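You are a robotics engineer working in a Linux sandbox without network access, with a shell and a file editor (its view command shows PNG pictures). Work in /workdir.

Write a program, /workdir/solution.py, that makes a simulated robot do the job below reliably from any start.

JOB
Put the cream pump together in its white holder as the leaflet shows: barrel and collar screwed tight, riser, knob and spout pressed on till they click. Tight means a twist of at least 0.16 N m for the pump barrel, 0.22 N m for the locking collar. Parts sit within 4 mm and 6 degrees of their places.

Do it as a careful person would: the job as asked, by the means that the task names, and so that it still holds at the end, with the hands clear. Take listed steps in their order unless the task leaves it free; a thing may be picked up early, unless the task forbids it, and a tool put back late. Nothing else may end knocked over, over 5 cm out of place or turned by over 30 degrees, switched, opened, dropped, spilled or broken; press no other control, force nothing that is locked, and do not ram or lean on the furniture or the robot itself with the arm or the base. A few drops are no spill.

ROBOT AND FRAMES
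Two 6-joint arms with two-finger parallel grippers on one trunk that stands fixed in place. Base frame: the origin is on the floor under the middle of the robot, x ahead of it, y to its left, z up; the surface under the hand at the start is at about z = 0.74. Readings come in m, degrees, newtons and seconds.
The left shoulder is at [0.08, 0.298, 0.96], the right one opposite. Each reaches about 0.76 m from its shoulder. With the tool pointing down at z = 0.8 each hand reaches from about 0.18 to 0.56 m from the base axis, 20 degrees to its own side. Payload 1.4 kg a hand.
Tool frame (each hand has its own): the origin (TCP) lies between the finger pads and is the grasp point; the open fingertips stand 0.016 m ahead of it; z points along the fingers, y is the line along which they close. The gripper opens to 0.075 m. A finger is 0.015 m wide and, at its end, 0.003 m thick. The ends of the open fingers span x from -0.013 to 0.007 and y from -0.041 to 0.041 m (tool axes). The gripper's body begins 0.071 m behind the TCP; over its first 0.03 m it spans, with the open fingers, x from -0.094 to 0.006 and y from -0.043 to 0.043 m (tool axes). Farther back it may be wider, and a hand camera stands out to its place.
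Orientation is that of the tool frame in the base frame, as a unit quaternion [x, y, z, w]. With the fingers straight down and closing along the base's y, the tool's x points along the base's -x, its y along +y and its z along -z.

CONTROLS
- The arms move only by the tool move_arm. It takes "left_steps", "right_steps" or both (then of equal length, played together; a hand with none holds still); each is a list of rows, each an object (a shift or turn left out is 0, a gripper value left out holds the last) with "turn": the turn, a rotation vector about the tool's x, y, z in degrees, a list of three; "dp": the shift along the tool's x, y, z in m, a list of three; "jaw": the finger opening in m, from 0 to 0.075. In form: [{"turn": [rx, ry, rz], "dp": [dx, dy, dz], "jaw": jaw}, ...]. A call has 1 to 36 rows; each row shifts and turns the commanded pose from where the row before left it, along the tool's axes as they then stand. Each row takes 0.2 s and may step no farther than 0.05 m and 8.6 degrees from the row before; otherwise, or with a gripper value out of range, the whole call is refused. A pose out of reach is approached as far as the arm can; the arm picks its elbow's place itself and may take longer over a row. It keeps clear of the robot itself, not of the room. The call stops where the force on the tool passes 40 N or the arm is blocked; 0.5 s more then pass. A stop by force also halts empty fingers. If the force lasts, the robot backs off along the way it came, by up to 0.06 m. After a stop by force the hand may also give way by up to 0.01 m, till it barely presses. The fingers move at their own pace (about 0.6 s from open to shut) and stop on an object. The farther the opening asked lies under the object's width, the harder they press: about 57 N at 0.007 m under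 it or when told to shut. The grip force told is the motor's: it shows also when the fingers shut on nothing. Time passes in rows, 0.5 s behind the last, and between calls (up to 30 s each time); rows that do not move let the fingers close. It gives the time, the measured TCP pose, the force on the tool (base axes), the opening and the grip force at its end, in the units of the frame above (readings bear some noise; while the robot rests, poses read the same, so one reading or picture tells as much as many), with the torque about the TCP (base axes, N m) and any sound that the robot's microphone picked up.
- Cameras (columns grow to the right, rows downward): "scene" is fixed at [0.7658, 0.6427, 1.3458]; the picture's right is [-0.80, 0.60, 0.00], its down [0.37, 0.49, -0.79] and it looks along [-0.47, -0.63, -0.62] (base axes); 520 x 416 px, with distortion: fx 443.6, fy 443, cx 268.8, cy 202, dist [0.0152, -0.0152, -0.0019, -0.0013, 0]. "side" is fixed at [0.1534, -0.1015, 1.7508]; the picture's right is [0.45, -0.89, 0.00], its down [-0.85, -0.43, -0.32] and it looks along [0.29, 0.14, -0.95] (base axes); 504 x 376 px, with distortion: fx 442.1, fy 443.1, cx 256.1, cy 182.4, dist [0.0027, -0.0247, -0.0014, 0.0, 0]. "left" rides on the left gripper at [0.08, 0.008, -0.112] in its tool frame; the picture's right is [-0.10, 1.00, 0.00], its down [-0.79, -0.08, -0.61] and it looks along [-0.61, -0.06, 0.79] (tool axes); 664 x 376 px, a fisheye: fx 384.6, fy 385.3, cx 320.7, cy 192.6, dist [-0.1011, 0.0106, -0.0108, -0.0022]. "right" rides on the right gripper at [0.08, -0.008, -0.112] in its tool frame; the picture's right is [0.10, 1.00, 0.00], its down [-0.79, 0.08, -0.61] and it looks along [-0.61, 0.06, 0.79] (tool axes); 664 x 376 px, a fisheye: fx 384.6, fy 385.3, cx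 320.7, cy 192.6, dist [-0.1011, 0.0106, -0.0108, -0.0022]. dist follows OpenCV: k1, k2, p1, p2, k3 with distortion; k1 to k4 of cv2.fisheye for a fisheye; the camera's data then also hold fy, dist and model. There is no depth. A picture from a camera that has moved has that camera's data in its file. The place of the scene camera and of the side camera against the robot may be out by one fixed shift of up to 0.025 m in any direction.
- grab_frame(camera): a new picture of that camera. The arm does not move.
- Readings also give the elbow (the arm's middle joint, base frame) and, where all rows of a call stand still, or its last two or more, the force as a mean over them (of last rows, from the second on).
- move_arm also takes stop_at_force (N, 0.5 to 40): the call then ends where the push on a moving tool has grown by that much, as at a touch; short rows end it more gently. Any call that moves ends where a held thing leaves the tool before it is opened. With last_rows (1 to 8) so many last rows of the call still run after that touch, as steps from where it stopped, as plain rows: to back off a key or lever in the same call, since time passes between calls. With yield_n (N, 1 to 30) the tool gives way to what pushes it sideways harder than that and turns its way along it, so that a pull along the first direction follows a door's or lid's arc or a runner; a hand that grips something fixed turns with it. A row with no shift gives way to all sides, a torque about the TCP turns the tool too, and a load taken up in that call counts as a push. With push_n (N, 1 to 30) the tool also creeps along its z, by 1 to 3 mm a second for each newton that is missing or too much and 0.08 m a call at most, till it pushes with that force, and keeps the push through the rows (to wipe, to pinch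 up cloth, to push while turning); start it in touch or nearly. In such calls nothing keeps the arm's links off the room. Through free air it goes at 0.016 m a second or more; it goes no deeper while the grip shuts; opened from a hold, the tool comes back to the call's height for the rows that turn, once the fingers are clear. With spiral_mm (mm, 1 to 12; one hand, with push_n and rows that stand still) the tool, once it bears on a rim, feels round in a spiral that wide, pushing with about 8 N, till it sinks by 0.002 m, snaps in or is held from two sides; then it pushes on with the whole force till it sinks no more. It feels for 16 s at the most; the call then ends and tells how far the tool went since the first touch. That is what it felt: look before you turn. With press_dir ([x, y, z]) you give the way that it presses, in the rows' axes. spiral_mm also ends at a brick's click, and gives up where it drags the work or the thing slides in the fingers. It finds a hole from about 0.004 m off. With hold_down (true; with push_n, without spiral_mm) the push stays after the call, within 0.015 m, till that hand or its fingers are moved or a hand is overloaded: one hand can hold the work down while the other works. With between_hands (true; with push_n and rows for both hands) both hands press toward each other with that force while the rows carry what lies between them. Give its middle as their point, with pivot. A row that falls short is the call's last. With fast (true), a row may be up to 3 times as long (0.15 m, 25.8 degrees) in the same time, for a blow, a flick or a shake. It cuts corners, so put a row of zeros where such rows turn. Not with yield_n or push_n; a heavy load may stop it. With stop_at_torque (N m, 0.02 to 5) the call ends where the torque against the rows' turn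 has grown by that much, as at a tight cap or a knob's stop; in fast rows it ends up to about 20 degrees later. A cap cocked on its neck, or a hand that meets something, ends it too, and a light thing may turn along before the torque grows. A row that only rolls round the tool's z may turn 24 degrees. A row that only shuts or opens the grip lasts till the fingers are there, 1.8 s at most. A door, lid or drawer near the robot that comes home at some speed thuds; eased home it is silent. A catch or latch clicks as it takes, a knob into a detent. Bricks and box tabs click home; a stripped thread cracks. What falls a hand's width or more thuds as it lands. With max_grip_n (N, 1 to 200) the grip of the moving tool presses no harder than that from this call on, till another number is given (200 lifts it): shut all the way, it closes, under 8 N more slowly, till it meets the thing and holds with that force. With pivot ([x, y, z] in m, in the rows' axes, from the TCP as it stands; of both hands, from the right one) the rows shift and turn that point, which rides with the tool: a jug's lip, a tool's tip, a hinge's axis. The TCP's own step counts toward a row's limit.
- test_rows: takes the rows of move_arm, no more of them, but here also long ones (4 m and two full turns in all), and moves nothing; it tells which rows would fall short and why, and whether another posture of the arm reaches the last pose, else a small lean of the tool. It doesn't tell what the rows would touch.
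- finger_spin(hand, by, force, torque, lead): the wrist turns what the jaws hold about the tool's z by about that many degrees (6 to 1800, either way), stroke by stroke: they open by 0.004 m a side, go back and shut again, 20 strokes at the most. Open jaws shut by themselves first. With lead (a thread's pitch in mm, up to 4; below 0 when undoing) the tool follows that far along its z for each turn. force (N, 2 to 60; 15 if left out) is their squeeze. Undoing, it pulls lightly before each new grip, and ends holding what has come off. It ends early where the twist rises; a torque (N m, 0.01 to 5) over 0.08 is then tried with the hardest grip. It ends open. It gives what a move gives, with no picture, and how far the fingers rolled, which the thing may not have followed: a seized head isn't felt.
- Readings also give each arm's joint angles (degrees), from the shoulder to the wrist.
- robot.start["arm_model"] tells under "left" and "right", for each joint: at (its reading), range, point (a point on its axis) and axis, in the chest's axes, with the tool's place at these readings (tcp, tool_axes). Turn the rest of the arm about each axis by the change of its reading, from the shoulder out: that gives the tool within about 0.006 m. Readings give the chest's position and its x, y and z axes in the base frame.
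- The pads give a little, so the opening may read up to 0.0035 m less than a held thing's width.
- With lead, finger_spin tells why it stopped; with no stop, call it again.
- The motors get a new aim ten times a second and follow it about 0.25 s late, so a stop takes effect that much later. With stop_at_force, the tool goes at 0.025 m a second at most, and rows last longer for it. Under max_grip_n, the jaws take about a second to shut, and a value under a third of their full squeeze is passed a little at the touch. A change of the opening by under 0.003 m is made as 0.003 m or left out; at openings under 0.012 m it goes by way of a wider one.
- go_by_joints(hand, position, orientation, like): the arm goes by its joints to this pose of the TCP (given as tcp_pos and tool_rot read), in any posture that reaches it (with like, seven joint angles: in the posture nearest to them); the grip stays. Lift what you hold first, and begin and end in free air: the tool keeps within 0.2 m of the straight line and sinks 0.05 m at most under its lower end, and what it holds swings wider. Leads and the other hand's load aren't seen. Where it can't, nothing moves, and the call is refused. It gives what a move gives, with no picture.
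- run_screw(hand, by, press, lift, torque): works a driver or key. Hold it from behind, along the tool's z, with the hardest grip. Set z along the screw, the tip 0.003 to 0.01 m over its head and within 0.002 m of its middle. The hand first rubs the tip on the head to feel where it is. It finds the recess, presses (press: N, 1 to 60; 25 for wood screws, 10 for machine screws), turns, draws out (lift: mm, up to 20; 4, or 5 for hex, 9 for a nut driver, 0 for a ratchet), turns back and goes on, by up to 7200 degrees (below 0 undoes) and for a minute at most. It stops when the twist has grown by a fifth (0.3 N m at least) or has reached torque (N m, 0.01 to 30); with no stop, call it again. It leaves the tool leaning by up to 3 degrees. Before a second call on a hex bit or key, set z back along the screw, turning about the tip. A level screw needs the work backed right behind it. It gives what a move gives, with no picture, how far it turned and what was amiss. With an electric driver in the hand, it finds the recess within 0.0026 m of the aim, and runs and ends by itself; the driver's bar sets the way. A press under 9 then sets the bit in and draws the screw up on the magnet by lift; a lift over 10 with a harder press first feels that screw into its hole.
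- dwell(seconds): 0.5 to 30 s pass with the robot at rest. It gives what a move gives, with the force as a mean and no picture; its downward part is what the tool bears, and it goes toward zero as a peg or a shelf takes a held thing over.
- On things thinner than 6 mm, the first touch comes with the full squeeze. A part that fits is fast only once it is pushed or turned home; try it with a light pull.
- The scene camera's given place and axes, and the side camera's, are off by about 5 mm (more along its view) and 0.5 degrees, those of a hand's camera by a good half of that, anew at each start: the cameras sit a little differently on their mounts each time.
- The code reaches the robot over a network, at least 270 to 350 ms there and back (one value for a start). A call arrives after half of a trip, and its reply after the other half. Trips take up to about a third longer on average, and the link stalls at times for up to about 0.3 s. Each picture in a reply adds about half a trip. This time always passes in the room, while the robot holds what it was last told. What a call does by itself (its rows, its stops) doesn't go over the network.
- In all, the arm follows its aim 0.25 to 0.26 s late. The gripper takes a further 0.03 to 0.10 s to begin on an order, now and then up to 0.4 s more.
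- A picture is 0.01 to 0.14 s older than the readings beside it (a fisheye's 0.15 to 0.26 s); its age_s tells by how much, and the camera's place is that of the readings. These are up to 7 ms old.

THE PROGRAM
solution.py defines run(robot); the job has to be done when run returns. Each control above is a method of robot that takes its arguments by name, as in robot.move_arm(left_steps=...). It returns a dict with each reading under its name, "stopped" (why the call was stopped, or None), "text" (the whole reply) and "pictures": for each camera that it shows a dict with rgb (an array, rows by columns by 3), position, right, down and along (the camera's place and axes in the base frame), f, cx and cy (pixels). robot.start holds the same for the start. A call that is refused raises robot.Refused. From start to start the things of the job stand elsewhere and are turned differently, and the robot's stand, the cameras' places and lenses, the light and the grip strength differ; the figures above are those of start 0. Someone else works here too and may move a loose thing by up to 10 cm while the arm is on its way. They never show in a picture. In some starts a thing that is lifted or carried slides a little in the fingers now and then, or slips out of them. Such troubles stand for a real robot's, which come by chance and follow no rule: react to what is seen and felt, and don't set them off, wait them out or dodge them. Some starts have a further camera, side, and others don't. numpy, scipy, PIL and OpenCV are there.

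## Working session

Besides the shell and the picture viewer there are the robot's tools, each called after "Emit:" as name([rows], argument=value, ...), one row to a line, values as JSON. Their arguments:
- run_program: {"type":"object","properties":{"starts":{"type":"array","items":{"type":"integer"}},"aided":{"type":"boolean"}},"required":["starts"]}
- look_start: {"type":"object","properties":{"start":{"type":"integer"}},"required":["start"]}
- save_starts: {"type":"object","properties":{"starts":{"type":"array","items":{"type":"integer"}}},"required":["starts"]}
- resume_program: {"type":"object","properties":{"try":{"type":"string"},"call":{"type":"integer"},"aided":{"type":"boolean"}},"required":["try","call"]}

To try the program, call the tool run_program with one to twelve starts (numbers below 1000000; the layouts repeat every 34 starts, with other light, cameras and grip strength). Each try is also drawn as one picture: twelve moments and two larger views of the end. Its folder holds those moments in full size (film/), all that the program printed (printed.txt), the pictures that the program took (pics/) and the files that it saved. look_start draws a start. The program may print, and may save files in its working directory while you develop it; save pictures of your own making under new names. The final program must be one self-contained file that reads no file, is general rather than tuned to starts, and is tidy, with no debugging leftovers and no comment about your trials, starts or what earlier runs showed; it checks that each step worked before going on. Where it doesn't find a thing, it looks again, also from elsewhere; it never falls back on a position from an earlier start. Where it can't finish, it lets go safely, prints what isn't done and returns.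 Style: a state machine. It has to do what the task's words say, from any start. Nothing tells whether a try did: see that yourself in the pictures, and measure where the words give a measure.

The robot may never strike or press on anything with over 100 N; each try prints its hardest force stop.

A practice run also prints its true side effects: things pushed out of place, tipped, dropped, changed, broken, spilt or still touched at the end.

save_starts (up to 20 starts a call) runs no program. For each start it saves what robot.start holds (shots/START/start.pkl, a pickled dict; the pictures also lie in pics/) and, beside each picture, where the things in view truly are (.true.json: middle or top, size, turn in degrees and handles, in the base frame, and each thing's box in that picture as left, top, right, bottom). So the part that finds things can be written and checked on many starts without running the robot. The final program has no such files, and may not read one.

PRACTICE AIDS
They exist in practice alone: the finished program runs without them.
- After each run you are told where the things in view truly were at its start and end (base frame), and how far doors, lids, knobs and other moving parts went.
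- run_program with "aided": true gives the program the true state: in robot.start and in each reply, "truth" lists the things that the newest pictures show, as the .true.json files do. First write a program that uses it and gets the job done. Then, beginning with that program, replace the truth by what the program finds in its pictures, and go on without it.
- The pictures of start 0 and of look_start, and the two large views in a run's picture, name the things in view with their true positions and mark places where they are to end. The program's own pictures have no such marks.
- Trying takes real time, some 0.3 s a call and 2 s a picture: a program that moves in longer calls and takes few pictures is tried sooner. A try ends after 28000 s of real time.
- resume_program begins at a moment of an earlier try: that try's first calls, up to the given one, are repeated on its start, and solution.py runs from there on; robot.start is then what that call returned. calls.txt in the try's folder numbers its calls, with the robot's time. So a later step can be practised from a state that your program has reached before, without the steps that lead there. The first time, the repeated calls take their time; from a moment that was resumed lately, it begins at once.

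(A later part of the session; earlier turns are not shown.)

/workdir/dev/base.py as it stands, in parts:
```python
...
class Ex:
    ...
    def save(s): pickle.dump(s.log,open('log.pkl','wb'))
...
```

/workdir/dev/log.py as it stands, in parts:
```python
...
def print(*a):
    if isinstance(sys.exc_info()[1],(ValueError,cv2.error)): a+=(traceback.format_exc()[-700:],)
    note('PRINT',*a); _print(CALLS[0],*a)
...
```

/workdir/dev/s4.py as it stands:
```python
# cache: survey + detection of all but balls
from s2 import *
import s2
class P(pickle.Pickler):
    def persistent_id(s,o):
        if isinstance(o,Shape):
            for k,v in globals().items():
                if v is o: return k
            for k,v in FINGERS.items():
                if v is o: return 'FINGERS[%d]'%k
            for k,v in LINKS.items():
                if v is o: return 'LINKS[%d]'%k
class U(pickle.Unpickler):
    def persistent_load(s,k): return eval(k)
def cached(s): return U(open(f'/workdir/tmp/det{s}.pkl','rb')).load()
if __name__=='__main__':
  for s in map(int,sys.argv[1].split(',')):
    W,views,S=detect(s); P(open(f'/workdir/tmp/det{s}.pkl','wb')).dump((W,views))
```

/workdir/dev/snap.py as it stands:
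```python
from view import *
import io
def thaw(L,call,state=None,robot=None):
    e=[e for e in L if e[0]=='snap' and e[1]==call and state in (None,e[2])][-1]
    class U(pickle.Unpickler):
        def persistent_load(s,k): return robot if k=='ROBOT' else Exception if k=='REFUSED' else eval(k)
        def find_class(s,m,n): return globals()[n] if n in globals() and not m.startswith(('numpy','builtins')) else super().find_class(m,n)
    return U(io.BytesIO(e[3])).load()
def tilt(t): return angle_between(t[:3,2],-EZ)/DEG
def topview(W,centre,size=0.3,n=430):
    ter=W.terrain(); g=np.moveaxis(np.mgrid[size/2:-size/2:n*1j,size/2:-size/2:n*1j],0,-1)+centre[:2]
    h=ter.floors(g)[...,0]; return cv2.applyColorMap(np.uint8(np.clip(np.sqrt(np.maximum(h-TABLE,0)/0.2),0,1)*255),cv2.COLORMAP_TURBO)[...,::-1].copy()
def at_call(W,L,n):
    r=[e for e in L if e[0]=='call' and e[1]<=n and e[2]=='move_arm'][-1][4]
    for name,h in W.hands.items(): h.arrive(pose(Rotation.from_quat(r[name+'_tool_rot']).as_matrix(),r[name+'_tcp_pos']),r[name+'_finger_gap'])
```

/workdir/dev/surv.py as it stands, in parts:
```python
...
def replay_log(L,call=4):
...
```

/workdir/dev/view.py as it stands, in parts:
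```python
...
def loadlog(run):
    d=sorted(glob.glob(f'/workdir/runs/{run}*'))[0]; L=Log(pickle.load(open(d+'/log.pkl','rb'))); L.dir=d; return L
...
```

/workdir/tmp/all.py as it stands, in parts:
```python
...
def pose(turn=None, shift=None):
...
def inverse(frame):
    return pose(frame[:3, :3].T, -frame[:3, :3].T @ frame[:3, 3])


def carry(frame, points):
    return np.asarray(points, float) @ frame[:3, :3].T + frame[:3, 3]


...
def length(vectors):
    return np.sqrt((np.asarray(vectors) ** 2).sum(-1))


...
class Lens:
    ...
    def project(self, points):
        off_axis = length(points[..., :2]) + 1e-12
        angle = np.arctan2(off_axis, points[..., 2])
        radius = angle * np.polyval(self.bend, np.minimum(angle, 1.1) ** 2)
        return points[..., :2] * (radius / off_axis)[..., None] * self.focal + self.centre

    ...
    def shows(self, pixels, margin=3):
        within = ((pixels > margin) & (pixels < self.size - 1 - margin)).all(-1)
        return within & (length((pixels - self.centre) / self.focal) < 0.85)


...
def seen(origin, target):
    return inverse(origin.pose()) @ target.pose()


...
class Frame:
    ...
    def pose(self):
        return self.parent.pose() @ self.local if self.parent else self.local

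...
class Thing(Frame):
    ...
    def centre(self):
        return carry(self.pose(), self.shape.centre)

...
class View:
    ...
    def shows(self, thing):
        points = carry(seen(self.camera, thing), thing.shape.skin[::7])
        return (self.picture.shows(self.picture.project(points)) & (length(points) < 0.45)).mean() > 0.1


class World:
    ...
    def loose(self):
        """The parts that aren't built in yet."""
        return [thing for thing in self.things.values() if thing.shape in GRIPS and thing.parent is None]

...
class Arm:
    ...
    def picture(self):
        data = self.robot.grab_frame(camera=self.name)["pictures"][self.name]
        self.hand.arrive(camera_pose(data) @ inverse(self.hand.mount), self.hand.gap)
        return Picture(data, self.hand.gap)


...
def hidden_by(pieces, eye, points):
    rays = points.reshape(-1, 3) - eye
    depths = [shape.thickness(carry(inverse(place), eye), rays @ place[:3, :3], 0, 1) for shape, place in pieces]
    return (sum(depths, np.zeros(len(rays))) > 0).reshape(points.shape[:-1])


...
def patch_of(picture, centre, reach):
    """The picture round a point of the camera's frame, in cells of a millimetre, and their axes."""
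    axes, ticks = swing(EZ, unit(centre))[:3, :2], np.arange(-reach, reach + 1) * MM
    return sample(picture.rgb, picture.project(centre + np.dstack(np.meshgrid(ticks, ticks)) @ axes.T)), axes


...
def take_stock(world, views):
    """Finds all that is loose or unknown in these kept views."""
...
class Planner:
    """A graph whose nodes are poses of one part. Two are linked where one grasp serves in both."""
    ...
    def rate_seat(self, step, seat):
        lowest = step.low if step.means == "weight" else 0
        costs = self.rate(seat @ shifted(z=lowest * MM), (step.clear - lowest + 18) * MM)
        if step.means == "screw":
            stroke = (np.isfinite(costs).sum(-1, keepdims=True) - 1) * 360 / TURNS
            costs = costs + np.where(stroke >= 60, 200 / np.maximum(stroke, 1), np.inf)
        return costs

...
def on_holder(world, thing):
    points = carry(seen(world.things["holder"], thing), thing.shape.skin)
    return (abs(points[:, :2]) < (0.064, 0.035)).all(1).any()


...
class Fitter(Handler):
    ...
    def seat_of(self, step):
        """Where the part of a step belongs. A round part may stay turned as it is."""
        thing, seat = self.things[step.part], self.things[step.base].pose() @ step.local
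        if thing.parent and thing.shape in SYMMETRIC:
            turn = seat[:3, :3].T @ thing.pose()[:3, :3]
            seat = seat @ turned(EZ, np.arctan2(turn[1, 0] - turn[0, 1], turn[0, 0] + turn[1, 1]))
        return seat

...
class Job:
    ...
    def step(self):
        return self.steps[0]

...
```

Emit:
run_program(starts=[61,62,63,64,65,66,67,73,76,77,79,82])

```text
start 61: the program ran to its end; ended at 1424 s after 839 calls; force stops 0; side effects: none; picture: runs/035_start61/film.png
truly, at the start (base frame, m): valve body middle [0.285, -0.009, 0.76], turned -91.0 degrees; valve ball middle [0.516, 0.053, 0.747], turned -99.0 degrees; valve ball middle [0.407, 0.342, 0.747], turned -22.0 degrees; return spring middle [0.261, 0.119, 0.775], turned 138.0 degrees; pump plunger middle [0.419, 0.032, 0.761], turned 180.0 degrees; cover plate middle [0.314, -0.478, 0.751], turned -68.0 degrees; pump barrel middle [0.507, -0.069, 0.76], turned 85.0 degrees; riser tube middle [0.44, -0.306, 0.808], turned -89.0 degrees; locking collar middle [0.204, -0.004, 0.75], turned 159.0 degrees; pump knob middle [0.261, -0.137, 0.752], turned 40.0 degrees; pump spout middle [0.442, -0.381, 0.779], turned -89.0 degrees; drying board middle [0.348, 0.195, 0.752], turned -90.0 degrees; drying board middle [0.39, -0.307, 0.76], turned -89.0 degrees; leaflet middle [0.679, -0.094, 0.873], turned -84.0 degrees
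truly, at the end (base frame, m): valve body middle [0.388, -0.049, 0.768], turned -90.0 degrees; return spring middle [0.387, -0.02, 0.805], turned 102.0 degrees; pump plunger middle [0.388, -0.021, 0.87], turned -153.0 degrees; cover plate middle [0.387, -0.049, 0.849], turned -90.0 degrees; pump barrel middle [0.388, -0.02, 0.819], turned 53.0 degrees; riser tube middle [0.388, -0.084, 0.835], turned -72.0 degrees; locking collar middle [0.204, -0.004, 0.75], turned 159.0 degrees; pump knob middle [0.261, -0.137, 0.752], turned 40.0 degrees; pump spout middle [0.442, -0.381, 0.779], turned -89.0 degrees; red plug middle [0.284, 0.508, 0.747], turned -90.0 degrees; green plug middle [0.2, 0.508, 0.747], turned -90.0 degrees; blue plug middle [0.242, 0.578, 0.747], turned -90.0 degrees; yellow plug middle [0.326, 0.578, 0.747], turned -90.0 degrees; drying board middle [0.39, -0.307, 0.76], turned -89.0 degrees; drying board middle [0.348, 0.195, 0.752], turned -90.0 degrees; yellow price ticket middle [0.35, -0.779, 0.77], turned -90.0 degrees
113 The body is in place.
142 The first ball is in place.
172 The second ball is in place.
464 The barrel is in place.
520 The riser is in place.
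563 The spring is in place.
604 The plunger is in place.
726 The cover is in place.
726 Setback: no way to bring the collar.
765 Setback: no way to bring the collar.
803 Setback: no way to bring the collar.
839 Setback: no way to bring the collar.
839 Not done: collar, knob, spout

start 62: the program ran to its end; ended at 1450 s after 870 calls; force stops 0; side effects: none; picture: runs/035_start62/film.png
truly, at the start (base frame, m): valve body middle [0.595, 0.481, 0.76], turned 8.0 degrees; valve ball middle [0.402, 0.286, 0.755], turned 125.0 degrees; valve ball middle [0.394, 0.215, 0.755], turned 110.0 degrees; return spring middle [0.574, -0.018, 0.767], turned 4.0 degrees; pump plunger middle [0.578, 0.112, 0.777], turned 175.0 degrees; cover plate middle [0.364, -0.173, 0.754], turned -44.0 degrees; pump barrel middle [0.33, 0.035, 0.76], turned -170.0 degrees; riser tube middle [0.474, -0.184, 0.808], turned -86.0 degrees; locking collar middle [0.512, -0.317, 0.755], turned 40.0 degrees; pump knob middle [0.681, -0.175, 0.752], turned -44.0 degrees; pump spout middle [0.48, -0.259, 0.779], turned -86.0 degrees; drying board middle [0.462, 0.27, 0.752], turned -88.0 degrees; yellow price ticket middle [0.45, -0.679, 0.77], turned -90.0 degrees; drying board middle [0.424, -0.188, 0.76], turned -86.0 degrees; green price ticket middle [0.45, -0.742, 0.77], turned -90.0 degrees; lane divider middle [0.548, -0.679, 0.769], turned -90.0 degrees
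truly, at the end (base frame, m): valve body middle [0.489, 0.052, 0.768], turned -90.0 degrees; return spring middle [0.49, 0.082, 0.805], turned 1.0 degrees; pump plunger middle [0.489, 0.081, 0.87], turned -167.0 degrees; cover plate middle [0.489, 0.05, 0.851], turned -90.0 degrees; pump barrel middle [0.489, 0.081, 0.819], turned 120.0 degrees; riser tube middle [0.489, 0.017, 0.835], turned -100.0 degrees; locking collar middle [0.489, 0.081, 0.867], turned 162.0 degrees; pump knob middle [0.489, 0.081, 0.91], turned -4.0 degrees; pump spout middle [0.464, 0.016, 0.897], turned -89.0 degrees; green plug middle [0.3, 0.608, 0.747], turned -90.0 degrees; red plug middle [0.384, 0.608, 0.747], turned -90.0 degrees; blue plug middle [0.342, 0.678, 0.747], turned -90.0 degrees; yellow price ticket middle [0.45, -0.679, 0.77], turned -90.0 degrees; yellow plug middle [0.426, 0.678, 0.747], turned -90.0 degrees; drying board middle [0.462, 0.27, 0.752], turned -88.0 degrees; green price ticket middle [0.45, -0.742, 0.77], turned -90.0 degrees
78 The body is in place.
106 The first ball is in place.
132 The second ball is in place.
278 The barrel is in place.
328 The riser is in place.
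395 The spring is in place.
439 The plunger is in place.
518 The cover is in place.
525 Setback: the collar has gone.
756 The collar is in place.
814 The knob is in place.
868 The spout is in place.
870 The pump is together.

start 63: the program ran to its end; ended at 525 s after 197 calls; force stops 0; side effects: none; picture: runs/035_start63/film.png
truly, at the start (base frame, m): valve body middle [0.437, 0.408, 0.767], turned -119.0 degrees; valve ball middle [0.628, 0.19, 0.747], turned -167.0 degrees; valve ball middle [0.524, 0.245, 0.755], turned 34.0 degrees; return spring middle [0.417, 0.215, 0.775], turned 10.0 degrees; pump plunger middle [0.382, 0.27, 0.785], turned 33.0 degrees; cover plate middle [0.533, -0.193, 0.754], turned 20.0 degrees; pump barrel middle [0.367, 0.129, 0.764], turned -161.0 degrees; riser tube middle [0.527, -0.285, 0.808], turned -94.0 degrees; locking collar middle [0.365, -0.364, 0.757], turned -54.0 degrees; pump knob middle [0.621, -0.072, 0.752], turned -82.0 degrees; pump spout middle [0.522, -0.36, 0.779], turned -94.0 degrees; green plug middle [0.35, 0.558, 0.747], turned -90.0 degrees; red plug middle [0.434, 0.558, 0.747], turned -90.0 degrees; blue plug middle [0.392, 0.628, 0.747], turned -90.0 degrees; drying board middle [0.477, -0.282, 0.76], turned -94.0 degrees; yellow plug middle [0.476, 0.628, 0.747], turned -90.0 degrees
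truly, at the end (base frame, m): valve body middle [0.538, 0.001, 0.768], turned -90.0 degrees; valve ball middle [0.628, 0.19, 0.747], turned -167.0 degrees; valve ball middle [0.524, 0.245, 0.755], turned 34.0 degrees; return spring middle [0.417, 0.215, 0.775], turned 10.0 degrees; pump plunger middle [0.382, 0.27, 0.785], turned 33.0 degrees; cover plate middle [0.533, -0.193, 0.754], turned 20.0 degrees; pump barrel middle [0.367, 0.129, 0.764], turned -161.0 degrees; riser tube middle [0.527, -0.285, 0.808], turned -94.0 degrees; locking collar middle [0.365, -0.364, 0.757], turned -54.0 degrees; pump knob middle [0.621, -0.072, 0.752], turned -82.0 degrees; pump spout middle [0.522, -0.36, 0.779], turned -94.0 degrees; green plug middle [0.35, 0.558, 0.747], turned -90.0 degrees; red plug middle [0.434, 0.558, 0.747], turned -90.0 degrees; blue plug middle [0.392, 0.628, 0.747], turned -90.0 degrees; drying board middle [0.477, -0.282, 0.76], turned -94.0 degrees; yellow plug middle [0.476, 0.628, 0.747], turned -90.0 degrees
83 The body is in place.
83 Setback: no way to bring the first ball.
122 Setback: no way to bring the first ball.
160 Setback: no way to bring the first ball.
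197 Setback: no way to bring the first ball.
197 Not done: first ball, second ball, barrel, riser, spring, plunger, cover, collar, knob, spout

start 64: the program ran to its end; ended at 1250 s after 739 calls; force stops 0; side effects: none; picture: runs/035_start64/film.png
truly, at the start (base frame, m): valve body middle [0.301, 0.096, 0.768], turned -13.0 degrees; valve ball middle [0.499, -0.055, 0.747], turned -8.0 degrees; valve ball middle [0.322, -0.014, 0.747], turned 108.0 degrees; return spring middle [0.469, 0.198, 0.775], turned 126.0 degrees; pump plunger middle [0.372, 0.203, 0.785], turned -139.0 degrees; cover plate middle [0.34, -0.428, 0.754], turned 42.0 degrees; pump barrel middle [0.48, -0.115, 0.761], turned -27.0 degrees; riser tube middle [0.456, -0.336, 0.808], turned -101.0 degrees; locking collar middle [0.221, -0.047, 0.75], turned -46.0 degrees; pump knob middle [0.215, -0.246, 0.752], turned 24.0 degrees; pump spout middle [0.442, -0.41, 0.779], turned -101.0 degrees; drying board middle [0.407, -0.326, 0.76], turned -101.0 degrees; drying board middle [0.362, 0.142, 0.752], turned -97.0 degrees; leaflet middle [0.706, -0.145, 0.873], turned -89.0 degrees
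truly, at the end (base frame, m): valve body middle [0.388, -0.099, 0.768], turned -90.0 degrees; valve ball middle [0.389, -0.134, 0.763], turned 32.0 degrees; valve ball middle [0.389, -0.069, 0.769], turned -25.0 degrees; return spring middle [0.389, -0.069, 0.805], turned 128.0 degrees; pump plunger middle [0.388, -0.069, 0.87], turned -106.0 degrees; cover plate middle [0.388, -0.1, 0.851], turned -89.0 degrees; pump barrel middle [0.388, -0.07, 0.819], turned 165.0 degrees; riser tube middle [0.388, -0.134, 0.835], turned -66.0 degrees; locking collar middle [0.388, -0.07, 0.867], turned -94.0 degrees; pump knob middle [0.388, -0.069, 0.91], turned -53.0 degrees; pump spout middle [0.364, -0.134, 0.897], turned -90.0 degrees; drying board middle [0.407, -0.326, 0.76], turned -101.0 degrees; yellow price ticket middle [0.35, -0.829, 0.77], turned -90.0 degrees; drying board middle [0.362, 0.142, 0.752], turned -97.0 degrees
80 The body is in place.
104 The first ball is in place.
144 The second ball is in place.
287 The barrel is in place.
330 The riser is in place.
372 The spring is in place.
417 The plunger is in place.
469 The cover is in place.
634 The collar is in place.
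691 The knob is in place.
736 The spout is in place.
739 The pump is together.

start 65: the program ran to its end; ended at 268 s after 124 calls; force stops 0; side effects: none; picture: runs/035_start65/film.png
truly, at the start (base frame, m): valve body middle [0.255, 0.203, 0.767], turned -18.0 degrees; valve ball middle [0.313, 0.028, 0.747], turned 143.0 degrees; valve ball middle [0.364, -0.054, 0.764], turned -32.0 degrees; return spring middle [0.491, -0.022, 0.767], turned -60.0 degrees; pump plunger middle [0.524, -0.142, 0.777], turned -86.0 degrees; cover plate middle [0.241, -0.167, 0.751], turned 18.0 degrees; pump barrel middle [0.254, 0.354, 0.76], turned 13.0 degrees; riser tube middle [0.374, -0.272, 0.808], turned -82.0 degrees; locking collar middle [0.269, -0.283, 0.758], turned 128.0 degrees; pump knob middle [0.421, -0.267, 0.76], turned 175.0 degrees; pump spout middle [0.385, -0.347, 0.779], turned -82.0 degrees; drying board middle [0.324, -0.279, 0.76], turned -82.0 degrees; drying board middle [0.367, 0.187, 0.752], turned -87.0 degrees; leaflet middle [0.706, -0.025, 0.873], turned -96.0 degrees; red plug middle [0.284, 0.508, 0.747], turned -90.0 degrees
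truly, at the end (base frame, m): valve body middle [0.387, -0.05, 0.768], turned -90.0 degrees; valve ball middle [0.313, 0.028, 0.747], turned 143.0 degrees; valve ball middle [0.258, -0.029, 0.747], turned 103.0 degrees; return spring middle [0.491, -0.022, 0.767], turned -60.0 degrees; pump plunger middle [0.524, -0.142, 0.777], turned -86.0 degrees; cover plate middle [0.241, -0.167, 0.751], turned 18.0 degrees; pump barrel middle [0.254, 0.354, 0.76], turned 13.0 degrees; riser tube middle [0.374, -0.272, 0.808], turned -82.0 degrees; locking collar middle [0.269, -0.283, 0.758], turned 128.0 degrees; pump knob middle [0.421, -0.267, 0.76], turned 175.0 degrees; pump spout middle [0.385, -0.347, 0.779], turned -82.0 degrees; drying board middle [0.324, -0.279, 0.76], turned -82.0 degrees; leaflet middle [0.706, -0.025, 0.873], turned -96.0 degrees; drying board middle [0.367, 0.187, 0.752], turned -87.0 degrees
117 The body is in place.
118 Setback: the left arm was stopped.
119 Setback: the left arm was stopped.
120 Setback: the left arm was stopped.
121 Setback: the left arm was stopped.
122 Setback: the left arm was stopped.
123 Setback: the left arm was stopped.
124 Setback: the left arm was stopped.
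124 Not done: first ball, second ball, barrel, riser, spring, plunger, cover, collar, knob, spout

start 66: the program ran to its end; ended at 1404 s after 883 calls; force stops 0; side effects: none; picture: runs/035_start66/film.png
truly, at the start (base frame, m): valve body middle [0.325, 0.13, 0.768], turned -75.0 degrees; valve ball middle [0.43, 0.087, 0.755], turned 144.0 degrees; valve ball middle [0.37, -0.088, 0.747], turned -149.0 degrees; return spring middle [0.572, -0.203, 0.767], turned 92.0 degrees; pump plunger middle [0.558, 0.263, 0.777], turned -17.0 degrees; cover plate middle [0.292, -0.357, 0.754], turned -108.0 degrees; pump barrel middle [0.243, -0.028, 0.761], turned 8.0 degrees; riser tube middle [0.387, -0.334, 0.808], turned -85.0 degrees; locking collar middle [0.334, -0.146, 0.75], turned 95.0 degrees; pump knob middle [0.312, -0.501, 0.752], turned 32.0 degrees; pump spout middle [0.394, -0.409, 0.779], turned -85.0 degrees; drying board middle [0.337, -0.338, 0.76], turned -85.0 degrees; drying board middle [0.391, 0.148, 0.752], turned -80.0 degrees; leaflet middle [0.717, -0.214, 0.873], turned -85.0 degrees
truly, at the end (base frame, m): valve body middle [0.438, -0.099, 0.768], turned -90.0 degrees; valve ball middle [0.439, -0.07, 0.769], turned 36.0 degrees; valve ball middle [0.439, -0.133, 0.763], turned 75.0 degrees; return spring middle [0.44, -0.07, 0.805], turned 108.0 degrees; pump plunger middle [0.439, -0.07, 0.87], turned -53.0 degrees; cover plate middle [0.438, -0.1, 0.851], turned -89.0 degrees; pump barrel middle [0.438, -0.07, 0.819], turned 110.0 degrees; riser tube middle [0.438, -0.134, 0.835], turned -33.0 degrees; locking collar middle [0.438, -0.07, 0.867], turned 24.0 degrees; pump knob middle [0.439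, -0.07, 0.91], turned 39.0 degrees; pump spout middle [0.414, -0.133, 0.897], turned -90.0 degrees; green plug middle [0.25, 0.458, 0.747], turned -90.0 degrees; blue plug middle [0.292, 0.528, 0.747], turned -90.0 degrees; red plug middle [0.334, 0.458, 0.747], turned -90.0 degrees; drying board middle [0.337, -0.339, 0.76], turned -85.0 degrees; drying board middle [0.391, 0.148, 0.752], turned -80.0 degrees
89 The body is in place.
118 The first ball is in place.
145 The second ball is in place.
411 The barrel is in place.
468 The riser is in place.
508 The spring is in place.
567 The plunger is in place.
615 The cover is in place.
752 The collar is in place.
808 The knob is in place.
881 The spout is in place.
883 The pump is together.

start 67: the program ran to its end; ended at 1426 s after 860 calls; force stops 0; side effects: none; picture: runs/035_start67/film.png
truly, at the start (base frame, m): valve body middle [0.272, 0.116, 0.76], turned 89.0 degrees; valve ball middle [0.49, 0.055, 0.747], turned 9.0 degrees; valve ball middle [0.55, 0.008, 0.747], turned 125.0 degrees; return spring middle [0.341, 0.02, 0.767], turned -35.0 degrees; pump plunger middle [0.571, -0.044, 0.777], turned -151.0 degrees; cover plate middle [0.316, -0.114, 0.746], turned 109.0 degrees; pump barrel middle [0.41, 0.344, 0.768], turned -36.0 degrees; riser tube middle [0.421, -0.323, 0.808], turned -89.0 degrees; locking collar middle [0.533, -0.259, 0.75], turned 96.0 degrees; pump knob middle [0.343, -0.439, 0.76], turned -53.0 degrees; pump spout middle [0.423, -0.398, 0.779], turned -89.0 degrees; drying board middle [0.371, -0.323, 0.76], turned -89.0 degrees; drying board middle [0.439, 0.231, 0.752], turned -94.0 degrees
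truly, at the end (base frame, m): valve body middle [0.439, -0.048, 0.768], turned -90.0 degrees; valve ball middle [0.439, -0.083, 0.763], turned 128.0 degrees; valve ball middle [0.439, -0.02, 0.769], turned 136.0 degrees; return spring middle [0.439, -0.019, 0.805], turned -43.0 degrees; pump plunger middle [0.439, -0.019, 0.87], turned -150.0 degrees; cover plate middle [0.438, -0.05, 0.851], turned -91.0 degrees; pump barrel middle [0.439, -0.019, 0.819], turned 165.0 degrees; riser tube middle [0.439, -0.083, 0.835], turned -42.0 degrees; locking collar middle [0.439, -0.019, 0.868], turned -128.0 degrees; pump knob middle [0.439, -0.019, 0.91], turned 84.0 degrees; pump spout middle [0.414, -0.083, 0.897], turned -90.0 degrees; green plug middle [0.25, 0.508, 0.747], turned -90.0 degrees; drying board middle [0.371, -0.323, 0.76], turned -89.0 degrees; yellow price ticket middle [0.4, -0.779, 0.77], turned -90.0 degrees; drying board middle [0.439, 0.231, 0.752], turned -94.0 degrees
76 The body is in place.
109 The first ball is in place.
142 The second ball is in place.
284 The barrel is in place.
330 The riser is in place.
377 The spring is in place.
423 The plunger is in place.
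510 The cover is in place.
674 The collar is in place.
727 The knob is in place.
858 The spout is in place.
860 The pump is together.

start 73: the program ran to its end; ended at 1489 s after 859 calls; force stops 0; side effects: none; picture: runs/035_start73/film.png
truly, at the start (base frame, m): valve body middle [0.23, 0.147, 0.766], turned -135.0 degrees; valve ball middle [0.49, 0.073, 0.747], turned 9.0 degrees; valve ball middle [0.344, 0.016, 0.747], turned -100.0 degrees; return spring middle [0.3, -0.175, 0.767], turned 44.0 degrees; pump plunger middle [0.2, 0.249, 0.777], turned 128.0 degrees; cover plate middle [0.514, -0.097, 0.746], turned 103.0 degrees; pump barrel middle [0.268, -0.052, 0.76], turned 58.0 degrees; riser tube middle [0.371, -0.382, 0.808], turned -87.0 degrees; locking collar middle [0.23, -0.191, 0.75], turned -155.0 degrees; pump knob middle [0.248, -0.437, 0.76], turned 142.0 degrees; pump spout middle [0.376, -0.457, 0.779], turned -87.0 degrees; drying board middle [0.348, 0.145, 0.752], turned -90.0 degrees; drying board middle [0.321, -0.384, 0.76], turned -87.0 degrees; leaflet middle [0.687, -0.165, 0.873], turned -93.0 degrees
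truly, at the end (base frame, m): valve body middle [0.388, -0.099, 0.768], turned -91.0 degrees; valve ball middle [0.387, -0.133, 0.763], turned 10.0 degrees; valve ball middle [0.388, -0.069, 0.769], turned -9.0 degrees; return spring middle [0.388, -0.07, 0.805], turned 111.0 degrees; pump plunger middle [0.389, -0.069, 0.87], turned -41.0 degrees; cover plate middle [0.388, -0.1, 0.851], turned -93.0 degrees; pump barrel middle [0.388, -0.07, 0.819], turned 105.0 degrees; riser tube middle [0.388, -0.134, 0.835], turned -50.0 degrees; locking collar middle [0.388, -0.07, 0.867], turned 17.0 degrees; pump knob middle [0.389, -0.069, 0.91], turned -74.0 degrees; pump spout middle [0.363, -0.133, 0.897], turned -91.0 degrees; yellow plug middle [0.326, 0.528, 0.747], turned -90.0 degrees; drying board middle [0.321, -0.384, 0.76], turned -87.0 degrees; drying board middle [0.348, 0.145, 0.752], turned -90.0 degrees; yellow price ticket middle [0.35, -0.829, 0.77], turned -90.0 degrees
84 The body is in place.
110 The first ball is in place.
133 The second ball is in place.
292 The barrel is in place.
342 The riser is in place.
381 The spring is in place.
427 The plunger is in place.
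433 Setback: the cover is not where it was.
575 The cover is in place.
739 The collar is in place.
792 The knob is in place.
857 The spout is in place.
859 The pump is together.

start 76: the program ran to its end; ended at 1369 s after 802 calls; force stops 0; side effects: none; picture: runs/035_start76/film.png
truly, at the start (base frame, m): valve body middle [0.517, 0.389, 0.76], turned 36.0 degrees; valve ball middle [0.214, 0.234, 0.747], turned 22.0 degrees; valve ball middle [0.399, -0.014, 0.755], turned -93.0 degrees; return spring middle [0.285, -0.02, 0.767], turned 162.0 degrees; pump plunger middle [0.219, 0.286, 0.75], turned -105.0 degrees; cover plate middle [0.327, -0.206, 0.751], turned -147.0 degrees; pump barrel middle [0.501, 0.101, 0.764], turned -73.0 degrees; riser tube middle [0.443, -0.319, 0.808], turned -84.0 degrees; locking collar middle [0.484, -0.255, 0.758], turned 147.0 degrees; pump knob middle [0.35, -0.296, 0.76], turned 28.0 degrees; pump spout middle [0.451, -0.393, 0.779], turned -84.0 degrees; drying board middle [0.372, 0.182, 0.752], turned -95.0 degrees; drying board middle [0.393, -0.324, 0.76], turned -84.0 degrees; leaflet middle [0.674, -0.025, 0.873], turned -87.0 degrees; red plug middle [0.284, 0.508, 0.747], turned -90.0 degrees
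truly, at the end (base frame, m): valve body middle [0.389, -0.048, 0.768], turned -90.0 degrees; valve ball middle [0.389, -0.083, 0.763], turned -51.0 degrees; valve ball middle [0.388, -0.019, 0.769], turned -31.0 degrees; return spring middle [0.388, -0.019, 0.805], turned 137.0 degrees; pump plunger middle [0.389, -0.019, 0.87], turned 59.0 degrees; cover plate middle [0.388, -0.05, 0.851], turned -91.0 degrees; pump barrel middle [0.389, -0.019, 0.819], turned -180.0 degrees; riser tube middle [0.389, -0.083, 0.835], turned -50.0 degrees; locking collar middle [0.389, -0.019, 0.867], turned -150.0 degrees; pump knob middle [0.389, -0.019, 0.91], turned 137.0 degrees; pump spout middle [0.364, -0.083, 0.897], turned -91.0 degrees; green plug middle [0.2, 0.508, 0.747], turned -90.0 degrees; red plug middle [0.284, 0.508, 0.747], turned -90.0 degrees; blue plug middle [0.242, 0.578, 0.747], turned -90.0 degrees; yellow plug middle [0.326, 0.578, 0.747], turned -90.0 degrees; drying board middle [0.393, -0.324, 0.76], turned -84.0 degrees
104 The body is in place.
132 The first ball is in place.
158 The second ball is in place.
348 The barrel is in place.
392 The riser is in place.
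451 The spring is in place.
514 The plunger is in place.
549 The cover is in place.
694 The collar is in place.
742 The knob is in place.
800 The spout is in place.
802 The pump is together.

start 77: the program ran to its end; ended at 1416 s after 810 calls; force stops 0; side effects: none; picture: runs/035_start77/film.png
truly, at the start (base frame, m): valve body middle [0.301, 0.231, 0.768], turned -55.0 degrees; valve ball middle [0.435, -0.055, 0.755], turned 130.0 degrees; valve ball middle [0.556, 0.242, 0.747], turned 117.0 degrees; return spring middle [0.353, 0.019, 0.767], turned 96.0 degrees; pump plunger middle [0.35, -0.119, 0.777], turned 116.0 degrees; cover plate middle [0.55, -0.443, 0.751], turned 6.0 degrees; pump barrel middle [0.555, -0.039, 0.76], turned -179.0 degrees; riser tube middle [0.472, -0.322, 0.808], turned -100.0 degrees; locking collar middle [0.285, -0.117, 0.75], turned -2.0 degrees; pump knob middle [0.258, -0.365, 0.752], turned 87.0 degrees; pump spout middle [0.46, -0.396, 0.779], turned -100.0 degrees; drying board middle [0.423, -0.313, 0.76], turned -100.0 degrees; drying board middle [0.396, 0.196, 0.752], turned -79.0 degrees; red plug middle [0.334, 0.458, 0.747], turned -90.0 degrees; green plug middle [0.25, 0.458, 0.747], turned -90.0 degrees; leaflet middle [0.749, -0.056, 0.873], turned -96.0 degrees
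truly, at the end (base frame, m): valve body middle [0.438, -0.099, 0.768], turned -90.0 degrees; valve ball middle [0.438, -0.07, 0.769], turned -82.0 degrees; valve ball middle [0.438, -0.134, 0.763], turned 34.0 degrees; return spring middle [0.438, -0.069, 0.805], turned 78.0 degrees; pump plunger middle [0.439, -0.069, 0.87], turned 65.0 degrees; cover plate middle [0.438, -0.1, 0.851], turned -89.0 degrees; pump barrel middle [0.438, -0.07, 0.819], turned -73.0 degrees; riser tube middle [0.438, -0.134, 0.835], turned -94.0 degrees; locking collar middle [0.438, -0.07, 0.867], turned -89.0 degrees; pump knob middle [0.439, -0.069, 0.91], turned -142.0 degrees; pump spout middle [0.414, -0.133, 0.897], turned -91.0 degrees; green plug middle [0.25, 0.458, 0.747], turned -90.0 degrees; red plug middle [0.334, 0.458, 0.747], turned -90.0 degrees; drying board middle [0.423, -0.313, 0.76], turned -100.0 degrees; drying board middle [0.396, 0.196, 0.752], turned -79.0 degrees
94 The body is in place.
124 The first ball is in place.
155 The second ball is in place.
190 Setback: no room to turn the barrel.
313 The barrel is in place.
363 The riser is in place.
421 The spring is in place.
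464 The plunger is in place.
562 The cover is in place.
703 The collar is in place.
758 The knob is in place.
808 The spout is in place.
810 The pump is together.

start 79: the program ran to its end; ended at 1557 s after 926 calls; force stops 0; side effects: none; picture: runs/035_start79/film.png
truly, at the start (base frame, m): valve body middle [0.228, -0.122, 0.76], turned -129.0 degrees; valve ball middle [0.395, -0.069, 0.755], turned 106.0 degrees; valve ball middle [0.4, 0.186, 0.755], turned 28.0 degrees; return spring middle [0.215, 0.177, 0.767], turned 159.0 degrees; pump plunger middle [0.286, -0.062, 0.75], turned 35.0 degrees; cover plate middle [0.235, -0.418, 0.754], turned -163.0 degrees; pump barrel middle [0.22, 0.026, 0.76], turned -43.0 degrees; riser tube middle [0.393, -0.358, 0.808], turned -91.0 degrees; locking collar middle [0.522, -0.205, 0.75], turned 134.0 degrees; pump knob middle [0.608, -0.385, 0.752], turned -156.0 degrees; pump spout middle [0.392, -0.433, 0.779], turned -91.0 degrees; drying board middle [0.343, -0.356, 0.76], turned -91.0 degrees; drying board middle [0.419, 0.164, 0.752], turned -76.0 degrees; leaflet middle [0.673, -0.1, 0.873], turned -89.0 degrees
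truly, at the end (base frame, m): valve body middle [0.389, -0.099, 0.768], turned -90.0 degrees; valve ball middle [0.388, -0.07, 0.769], turned -99.0 degrees; valve ball middle [0.389, -0.134, 0.763], turned 152.0 degrees; pump plunger middle [0.389, -0.069, 0.87], turned -20.0 degrees; cover plate middle [0.388, -0.1, 0.851], turned -89.0 degrees; pump barrel middle [0.389, -0.07, 0.819], turned -107.0 degrees; riser tube middle [0.389, -0.134, 0.835], turned -72.0 degrees; locking collar middle [0.389, -0.07, 0.867], turned 142.0 degrees; pump knob middle [0.389, -0.069, 0.91], turned -116.0 degrees; pump spout middle [0.364, -0.133, 0.897], turned -90.0 degrees; red plug middle [0.284, 0.458, 0.747], turned -90.0 degrees; green plug middle [0.2, 0.458, 0.747], turned -90.0 degrees; yellow plug middle [0.326, 0.528, 0.747], turned -90.0 degrees; drying board middle [0.343, -0.356, 0.76], turned -91.0 degrees; drying board middle [0.419, 0.164, 0.752], turned -76.0 degrees; yellow price ticket middle [0.35, -0.829, 0.77], turned -90.0 degrees
122 The body is in place.
146 The first ball is in place.
176 The second ball is in place.
318 The barrel is in place.
356 The riser is in place.
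521 The spring is in place.
586 The plunger is in place.
658 The cover is in place.
797 The collar is in place.
851 The knob is in place.
924 The spout is in place.
926 The pump is together.

start 82: the program ran to its end; ended at 1702 s after 946 calls; force stops 0; side effects: none; picture: runs/035_start82/film.png
truly, at the start (base frame, m): valve body middle [0.282, -0.036, 0.76], turned -28.0 degrees; valve ball middle [0.41, 0.132, 0.755], turned -83.0 degrees; valve ball middle [0.442, 0.107, 0.755], turned -70.0 degrees; return spring middle [0.549, -0.123, 0.767], turned 133.0 degrees; pump plunger middle [0.371, 0.182, 0.785], turned 75.0 degrees; cover plate middle [0.565, -0.229, 0.746], turned -68.0 degrees; pump barrel middle [0.568, 0.193, 0.76], turned 81.0 degrees; riser tube middle [0.433, -0.376, 0.808], turned -95.0 degrees; locking collar middle [0.32, -0.18, 0.75], turned -138.0 degrees; pump knob middle [0.458, -0.201, 0.752], turned -30.0 degrees; pump spout middle [0.426, -0.451, 0.779], turned -95.0 degrees; drying board middle [0.382, 0.158, 0.752], turned -94.0 degrees; drying board middle [0.383, -0.371, 0.76], turned -95.0 degrees; leaflet middle [0.749, -0.117, 0.873], turned -86.0 degrees; red plug middle [0.334, 0.458, 0.747], turned -90.0 degrees; green plug middle [0.25, 0.458, 0.747], turned -90.0 degrees
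truly, at the end (base frame, m): valve body middle [0.438, -0.099, 0.768], turned -90.0 degrees; return spring middle [0.438, -0.07, 0.805], turned 129.0 degrees; pump plunger middle [0.439, -0.07, 0.87], turned -13.0 degrees; cover plate middle [0.438, -0.1, 0.851], turned -92.0 degrees; pump barrel middle [0.438, -0.07, 0.819], turned 147.0 degrees; riser tube middle [0.438, -0.134, 0.835], turned -66.0 degrees; locking collar middle [0.438, -0.07, 0.867], turned 152.0 degrees; pump knob middle [0.439, -0.07, 0.91], turned -24.0 degrees; pump spout middle [0.414, -0.134, 0.897], turned -90.0 degrees; green plug middle [0.25, 0.458, 0.747], turned -90.0 degrees; blue plug middle [0.292, 0.528, 0.747], turned -90.0 degrees; red plug middle [0.334, 0.458, 0.747], turned -90.0 degrees; yellow plug middle [0.376, 0.528, 0.747], turned -90.0 degrees; drying board middle [0.383, -0.371, 0.76], turned -95.0 degrees; drying board middle [0.382, 0.158, 0.752], turned -94.0 degrees
74 The body is in place.
117 The first ball is in place.
149 The second ball is in place.
154 Setback: the barrel is not where it was.
336 The barrel is in place.
384 The riser is in place.
422 The spring is in place.
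468 The plunger is in place.
578 Setback: out of the right arm's reach.
699 The cover is in place.
834 The collar is in place.
890 The knob is in place.
944 The spout is in place.
946 The pump is together.
```

```bash
cd /workdir; sed -n '5p;20p;40p;80p;120p' tmp/mon.txt; sort -k2 -n -r tmp/mon.txt | head -n 2; grep -ho "mem=[0-9]*" runs/035_*/notes.txt | cut -c5- | sort -n | tail -n 1; cd runs; echo; grep -A14 "== measure\|< lower True" 035_start65/notes.txt | tail -n 22 | cut -c1-250; echo; grep -h "plan \|PRINT" 035_start61/notes.txt | grep -v == | cut -c1-150
```

```text
415

113   < lower True [ 0.5  0.2  0.2 -1.9  0.7  3. ] strain [0.8 0.3 3.4] F [-2.  2.  2.] gap 30.7
113 == fasten body t=251 cpu=63 mem=339
113 == check body t=251 cpu=63 mem=339
117     look r holder 0.61/115 body 0.61/41 [ 0.2 -0.  -0.   0.1 -0.3  0.8]
117   < measure True [ 0.2 -0.  -0.   0.1 -0.3 -0.2] strain [ 0.1 -0.2 -0.1] F [ 0.  0. -2.] gap 41.6
117 == advance body t=255 cpu=63 mem=339
117 PRINT The body is in place.
117 == plan first ball t=255 cpu=63 mem=339
117   plan first ball [311.  27. 747.] t0 y0 | right cost 1.1 at [0. 0. 7.] tilt 0>0 seat
117 == fetch first ball t=255 cpu=66 mem=339
118   > move_arm None left hand out of reach, approached as far as the arm can: row 5 (row 5: the arm would meet the other arm; short by 0.012 m and 0.0 degrees)
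118 PRINT Setback: the left arm was stopped.
118 == recover first ball t=260 cpu=66 mem=339
118 == survey first ball t=260 cpu=66 mem=339
119   > move_arm None left hand out of reach, approached as far as the arm can: row 1 (row 1: the arm would meet the other arm; short by 0.02 m and 0.0 degrees)

44   plan plunger [425.  35. 749.] t97 y7 | left cost 2.8 at [0. 0. 7.] tilt 3>4 ('to', array([292., 162., 762.]), np.float64(-0.1))
71   plan body [288.  -9. 761.] t0 y-91 | right cost 1.2 at [35.  0. 33.] tilt 0>0 seat
113 PRINT The body is in place.
113   plan first ball [411. 344. 747.] t0 y0 | left cost 1.4 at [0. 0. 7.] tilt 0>0 seat
142 PRINT The first ball is in place.
142   plan second ball [517.  52. 747.] t0 y0 | left cost 2.0 at [0. 0. 7.] tilt 20>20 seat
172 PRINT The second ball is in place.
172   plan barrel [510. -70. 761.] t90 y175 | left cost 5.2 at [ 0.  0. 50.] tilt 50>40 seat
464 PRINT The barrel is in place.
464   plan riser [ 443. -309.  810.] t0 y-137 | right cost 1.0 at [ 0.  0. 94.] tilt 10>10 seat
520 PRINT The riser is in place.
520   plan spring [262. 120. 775.] t3 y81 | right cost 1.2 at [ 0.  0. 45.] tilt 20>20 seat
563 PRINT The spring is in place.
563   plan plunger [316. 188. 759.] t97 y145 | left cost 3.5 at [ 0.  0. 53.] tilt 27>70 seat
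604 PRINT The plunger is in place.
604   plan cover [ 316. -482.  751.] t8 y-68 | right cost 6.0 at [3. 0. 8.] tilt 8>0 ('to', array([ 362., -259.,  748.]), np.float64(1.0))
630   plan cover [ 363. -261.  756.] t1 y-90 | right cost 1.8 at [3. 0. 8.] tilt 9>10 seat
726 PRINT The cover is in place.
726 PRINT Setback: no way to bring the collar.
765 PRINT Setback: no way to bring the collar.
803 PRINT Setback: no way to bring the collar.
839 PRINT Setback: no way to bring the collar.
839 PRINT Not done: collar, knob, spoutsed: can't read tmp/mon.txt: No such file or directory
sort: cannot read: tmp/mon.txt: No such file or directory
```

```bash
cd /workdir/dev; cat > b9.py <<'E'
"b9.py RUN call : why no plan"
from snap import *
from PIL import Image
L=loadlog(sys.argv[1]); J=thaw(L,int(sys.argv[2]),'plan'); W=J.world; step=J.step; c=W.things[step.part]; P=Planner(W,c)
def show(tag,s,place):
    print(tag,'min %.1f n=%d'%(s.min(),np.isfinite(s).sum()))
    for h in range(2):
        f=s[h].ravel()
        for k in np.argsort(f)[:3]:
            g=P.grasps[k]
            if np.isfinite(f[k]): print('   ',h,g.point*1e3,'tilt %.0f'%tilt(place@g.tool),'%.1f'%f[k])
print(step.part,c.centre(),W.things['holder'].centre(),[t.name for t in W.loose() if t.known and t is not c and on_holder(W,t)])
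show('start',P.start,c.pose()); seat=J.fitter.seat_of(step); show('seat',P.rate_seat(step,seat),seat)
Image.fromarray(np.hstack([topview(W,c.centre(),0.4),topview(W,seat[:3,3],0.4)])).save('../tmp/a.png')
E
python b9.py 035_start61 726; python b9.py 035_start63 83; grep -h "^44 \|^41 \|^42 \|^43 " ../runs/035_start63/notes.txt | cut -c1-100 | head -n 17
```

```text
collar [ 0.205 -0.004  0.75 ] [ 0.39  -0.049  0.749] []
start min inf n=0
seat min 4.4 n=11
    1 [ 0.  0. 12.] tilt 10 4.4
    1 [ 0.  0. 12.] tilt 20 4.6
    1 [ 0.  0. 12.] tilt 10 4.7
first ball [0.528 0.25  0.755] [0.538 0.005 0.75 ] []
start min inf n=0
seat min 1.3 n=158
    0 [0. 0. 7.] tilt 30 1.3
    0 [0. 0. 7.] tilt 30 1.3
    0 [0. 0. 7.] tilt 30 1.3
    1 [0. 0. 7.] tilt 30 1.4
    1 [0. 0. 7.] tilt 30 1.4
    1 [0. 0. 7.] tilt 40 1.5
44      holder [539.   5. 750.] t0 y-90
44      left board [464. 259. 744.] t0 y-109
44      right board [ 478. -279.  744.] t0 y-94
44      leaflet [802. -30. 872.] t0 y-99
44      body [438. 415. 767.] t5 y-119
44      first ball [528. 250. 755.] t0 y0
44      second ball [628. 194. 747.] t0 y0
44      barrel [368. 133. 763.] t97 y86
44      riser [ 527. -282.  811.] t1 y0
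44      spring [418. 220. 776.] t2 y-0
44      plunger [382. 274. 785.] t1 y-0
44      cover [ 533. -189.  757.] t1 y20
44      collar [ 365. -362.  754.] t11 y0
44      knob [622. -68. 752.] t0 y-0
44      spout [ 523. -358.  779.] t1 y-94
44 == plan body t=107 cpu=53 mem=343
44   plan body [438. 415. 767.] t5 y-119 | left cost 3.0 at [35.  0. 33.] tilt 44>40 seat
```

View /workdir/tmp/a.png

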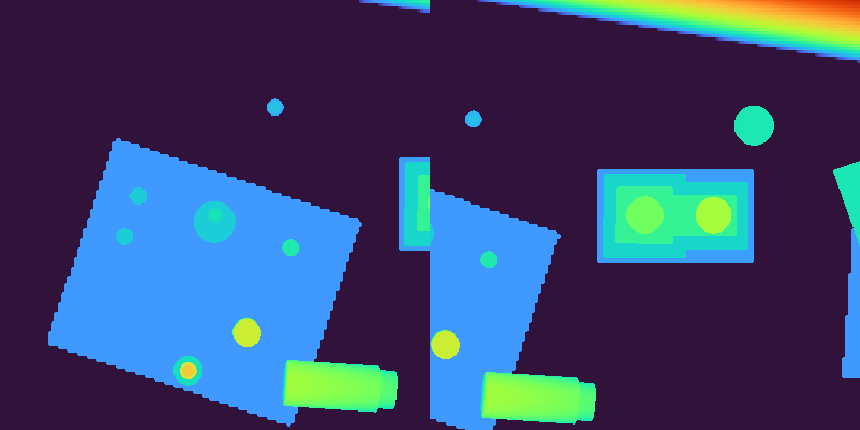

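```bash
cd /workdir/dev; ls ../runs/035_start63/pics | head -n 12 | tr '\n' ' '; python view.py 035_start63 8,10,12,14 - 2>&1 | tail -n 2; cp ../tmp/a.png ../tmp/b.png; python b9.py 035_start63 83 >/dev/null
```

```text
000_left.json 000_left.png 000_right.json 000_right.png 000_scene.json 000_scene.png 000_side.json 000_side.png 002_left.json 002_left.png 004_right.json 004_right.png 
```

```bash
cd /workdir/dev; cat > z1.py <<'E'
"z1.py RUN plancall thing : crops of a thing in the first survey's views"
from surv import *
from PIL import Image
L=loadlog(sys.argv[1]); W,views=replay_log(L); take_stock(W,views); t=W.things[sys.argv[2]]; out=[]
for v in sorted(views,key=lambda v:length(carry(seen(v.camera,t),t.shape.centre))):
    c=carry(seen(v.camera,t),t.shape.centre)
    if v.picture.shows(v.picture.project(c),15) and not hidden_by(v.robot,np.zeros(3),c):
        out.append(cv2.resize(patch_of(v.picture,c,int(sys.argv[3]))[0],(300,300),interpolation=cv2.INTER_CUBIC))
print(carry(inverse(W.things['left board'].pose()),t.centre())*1e3)
Image.fromarray(np.hstack(out[:4])).save('../tmp/a.png')
E
python z1.py 035_start63 'first ball' 32
```

```text
[-11.579  63.393   7.011]
```

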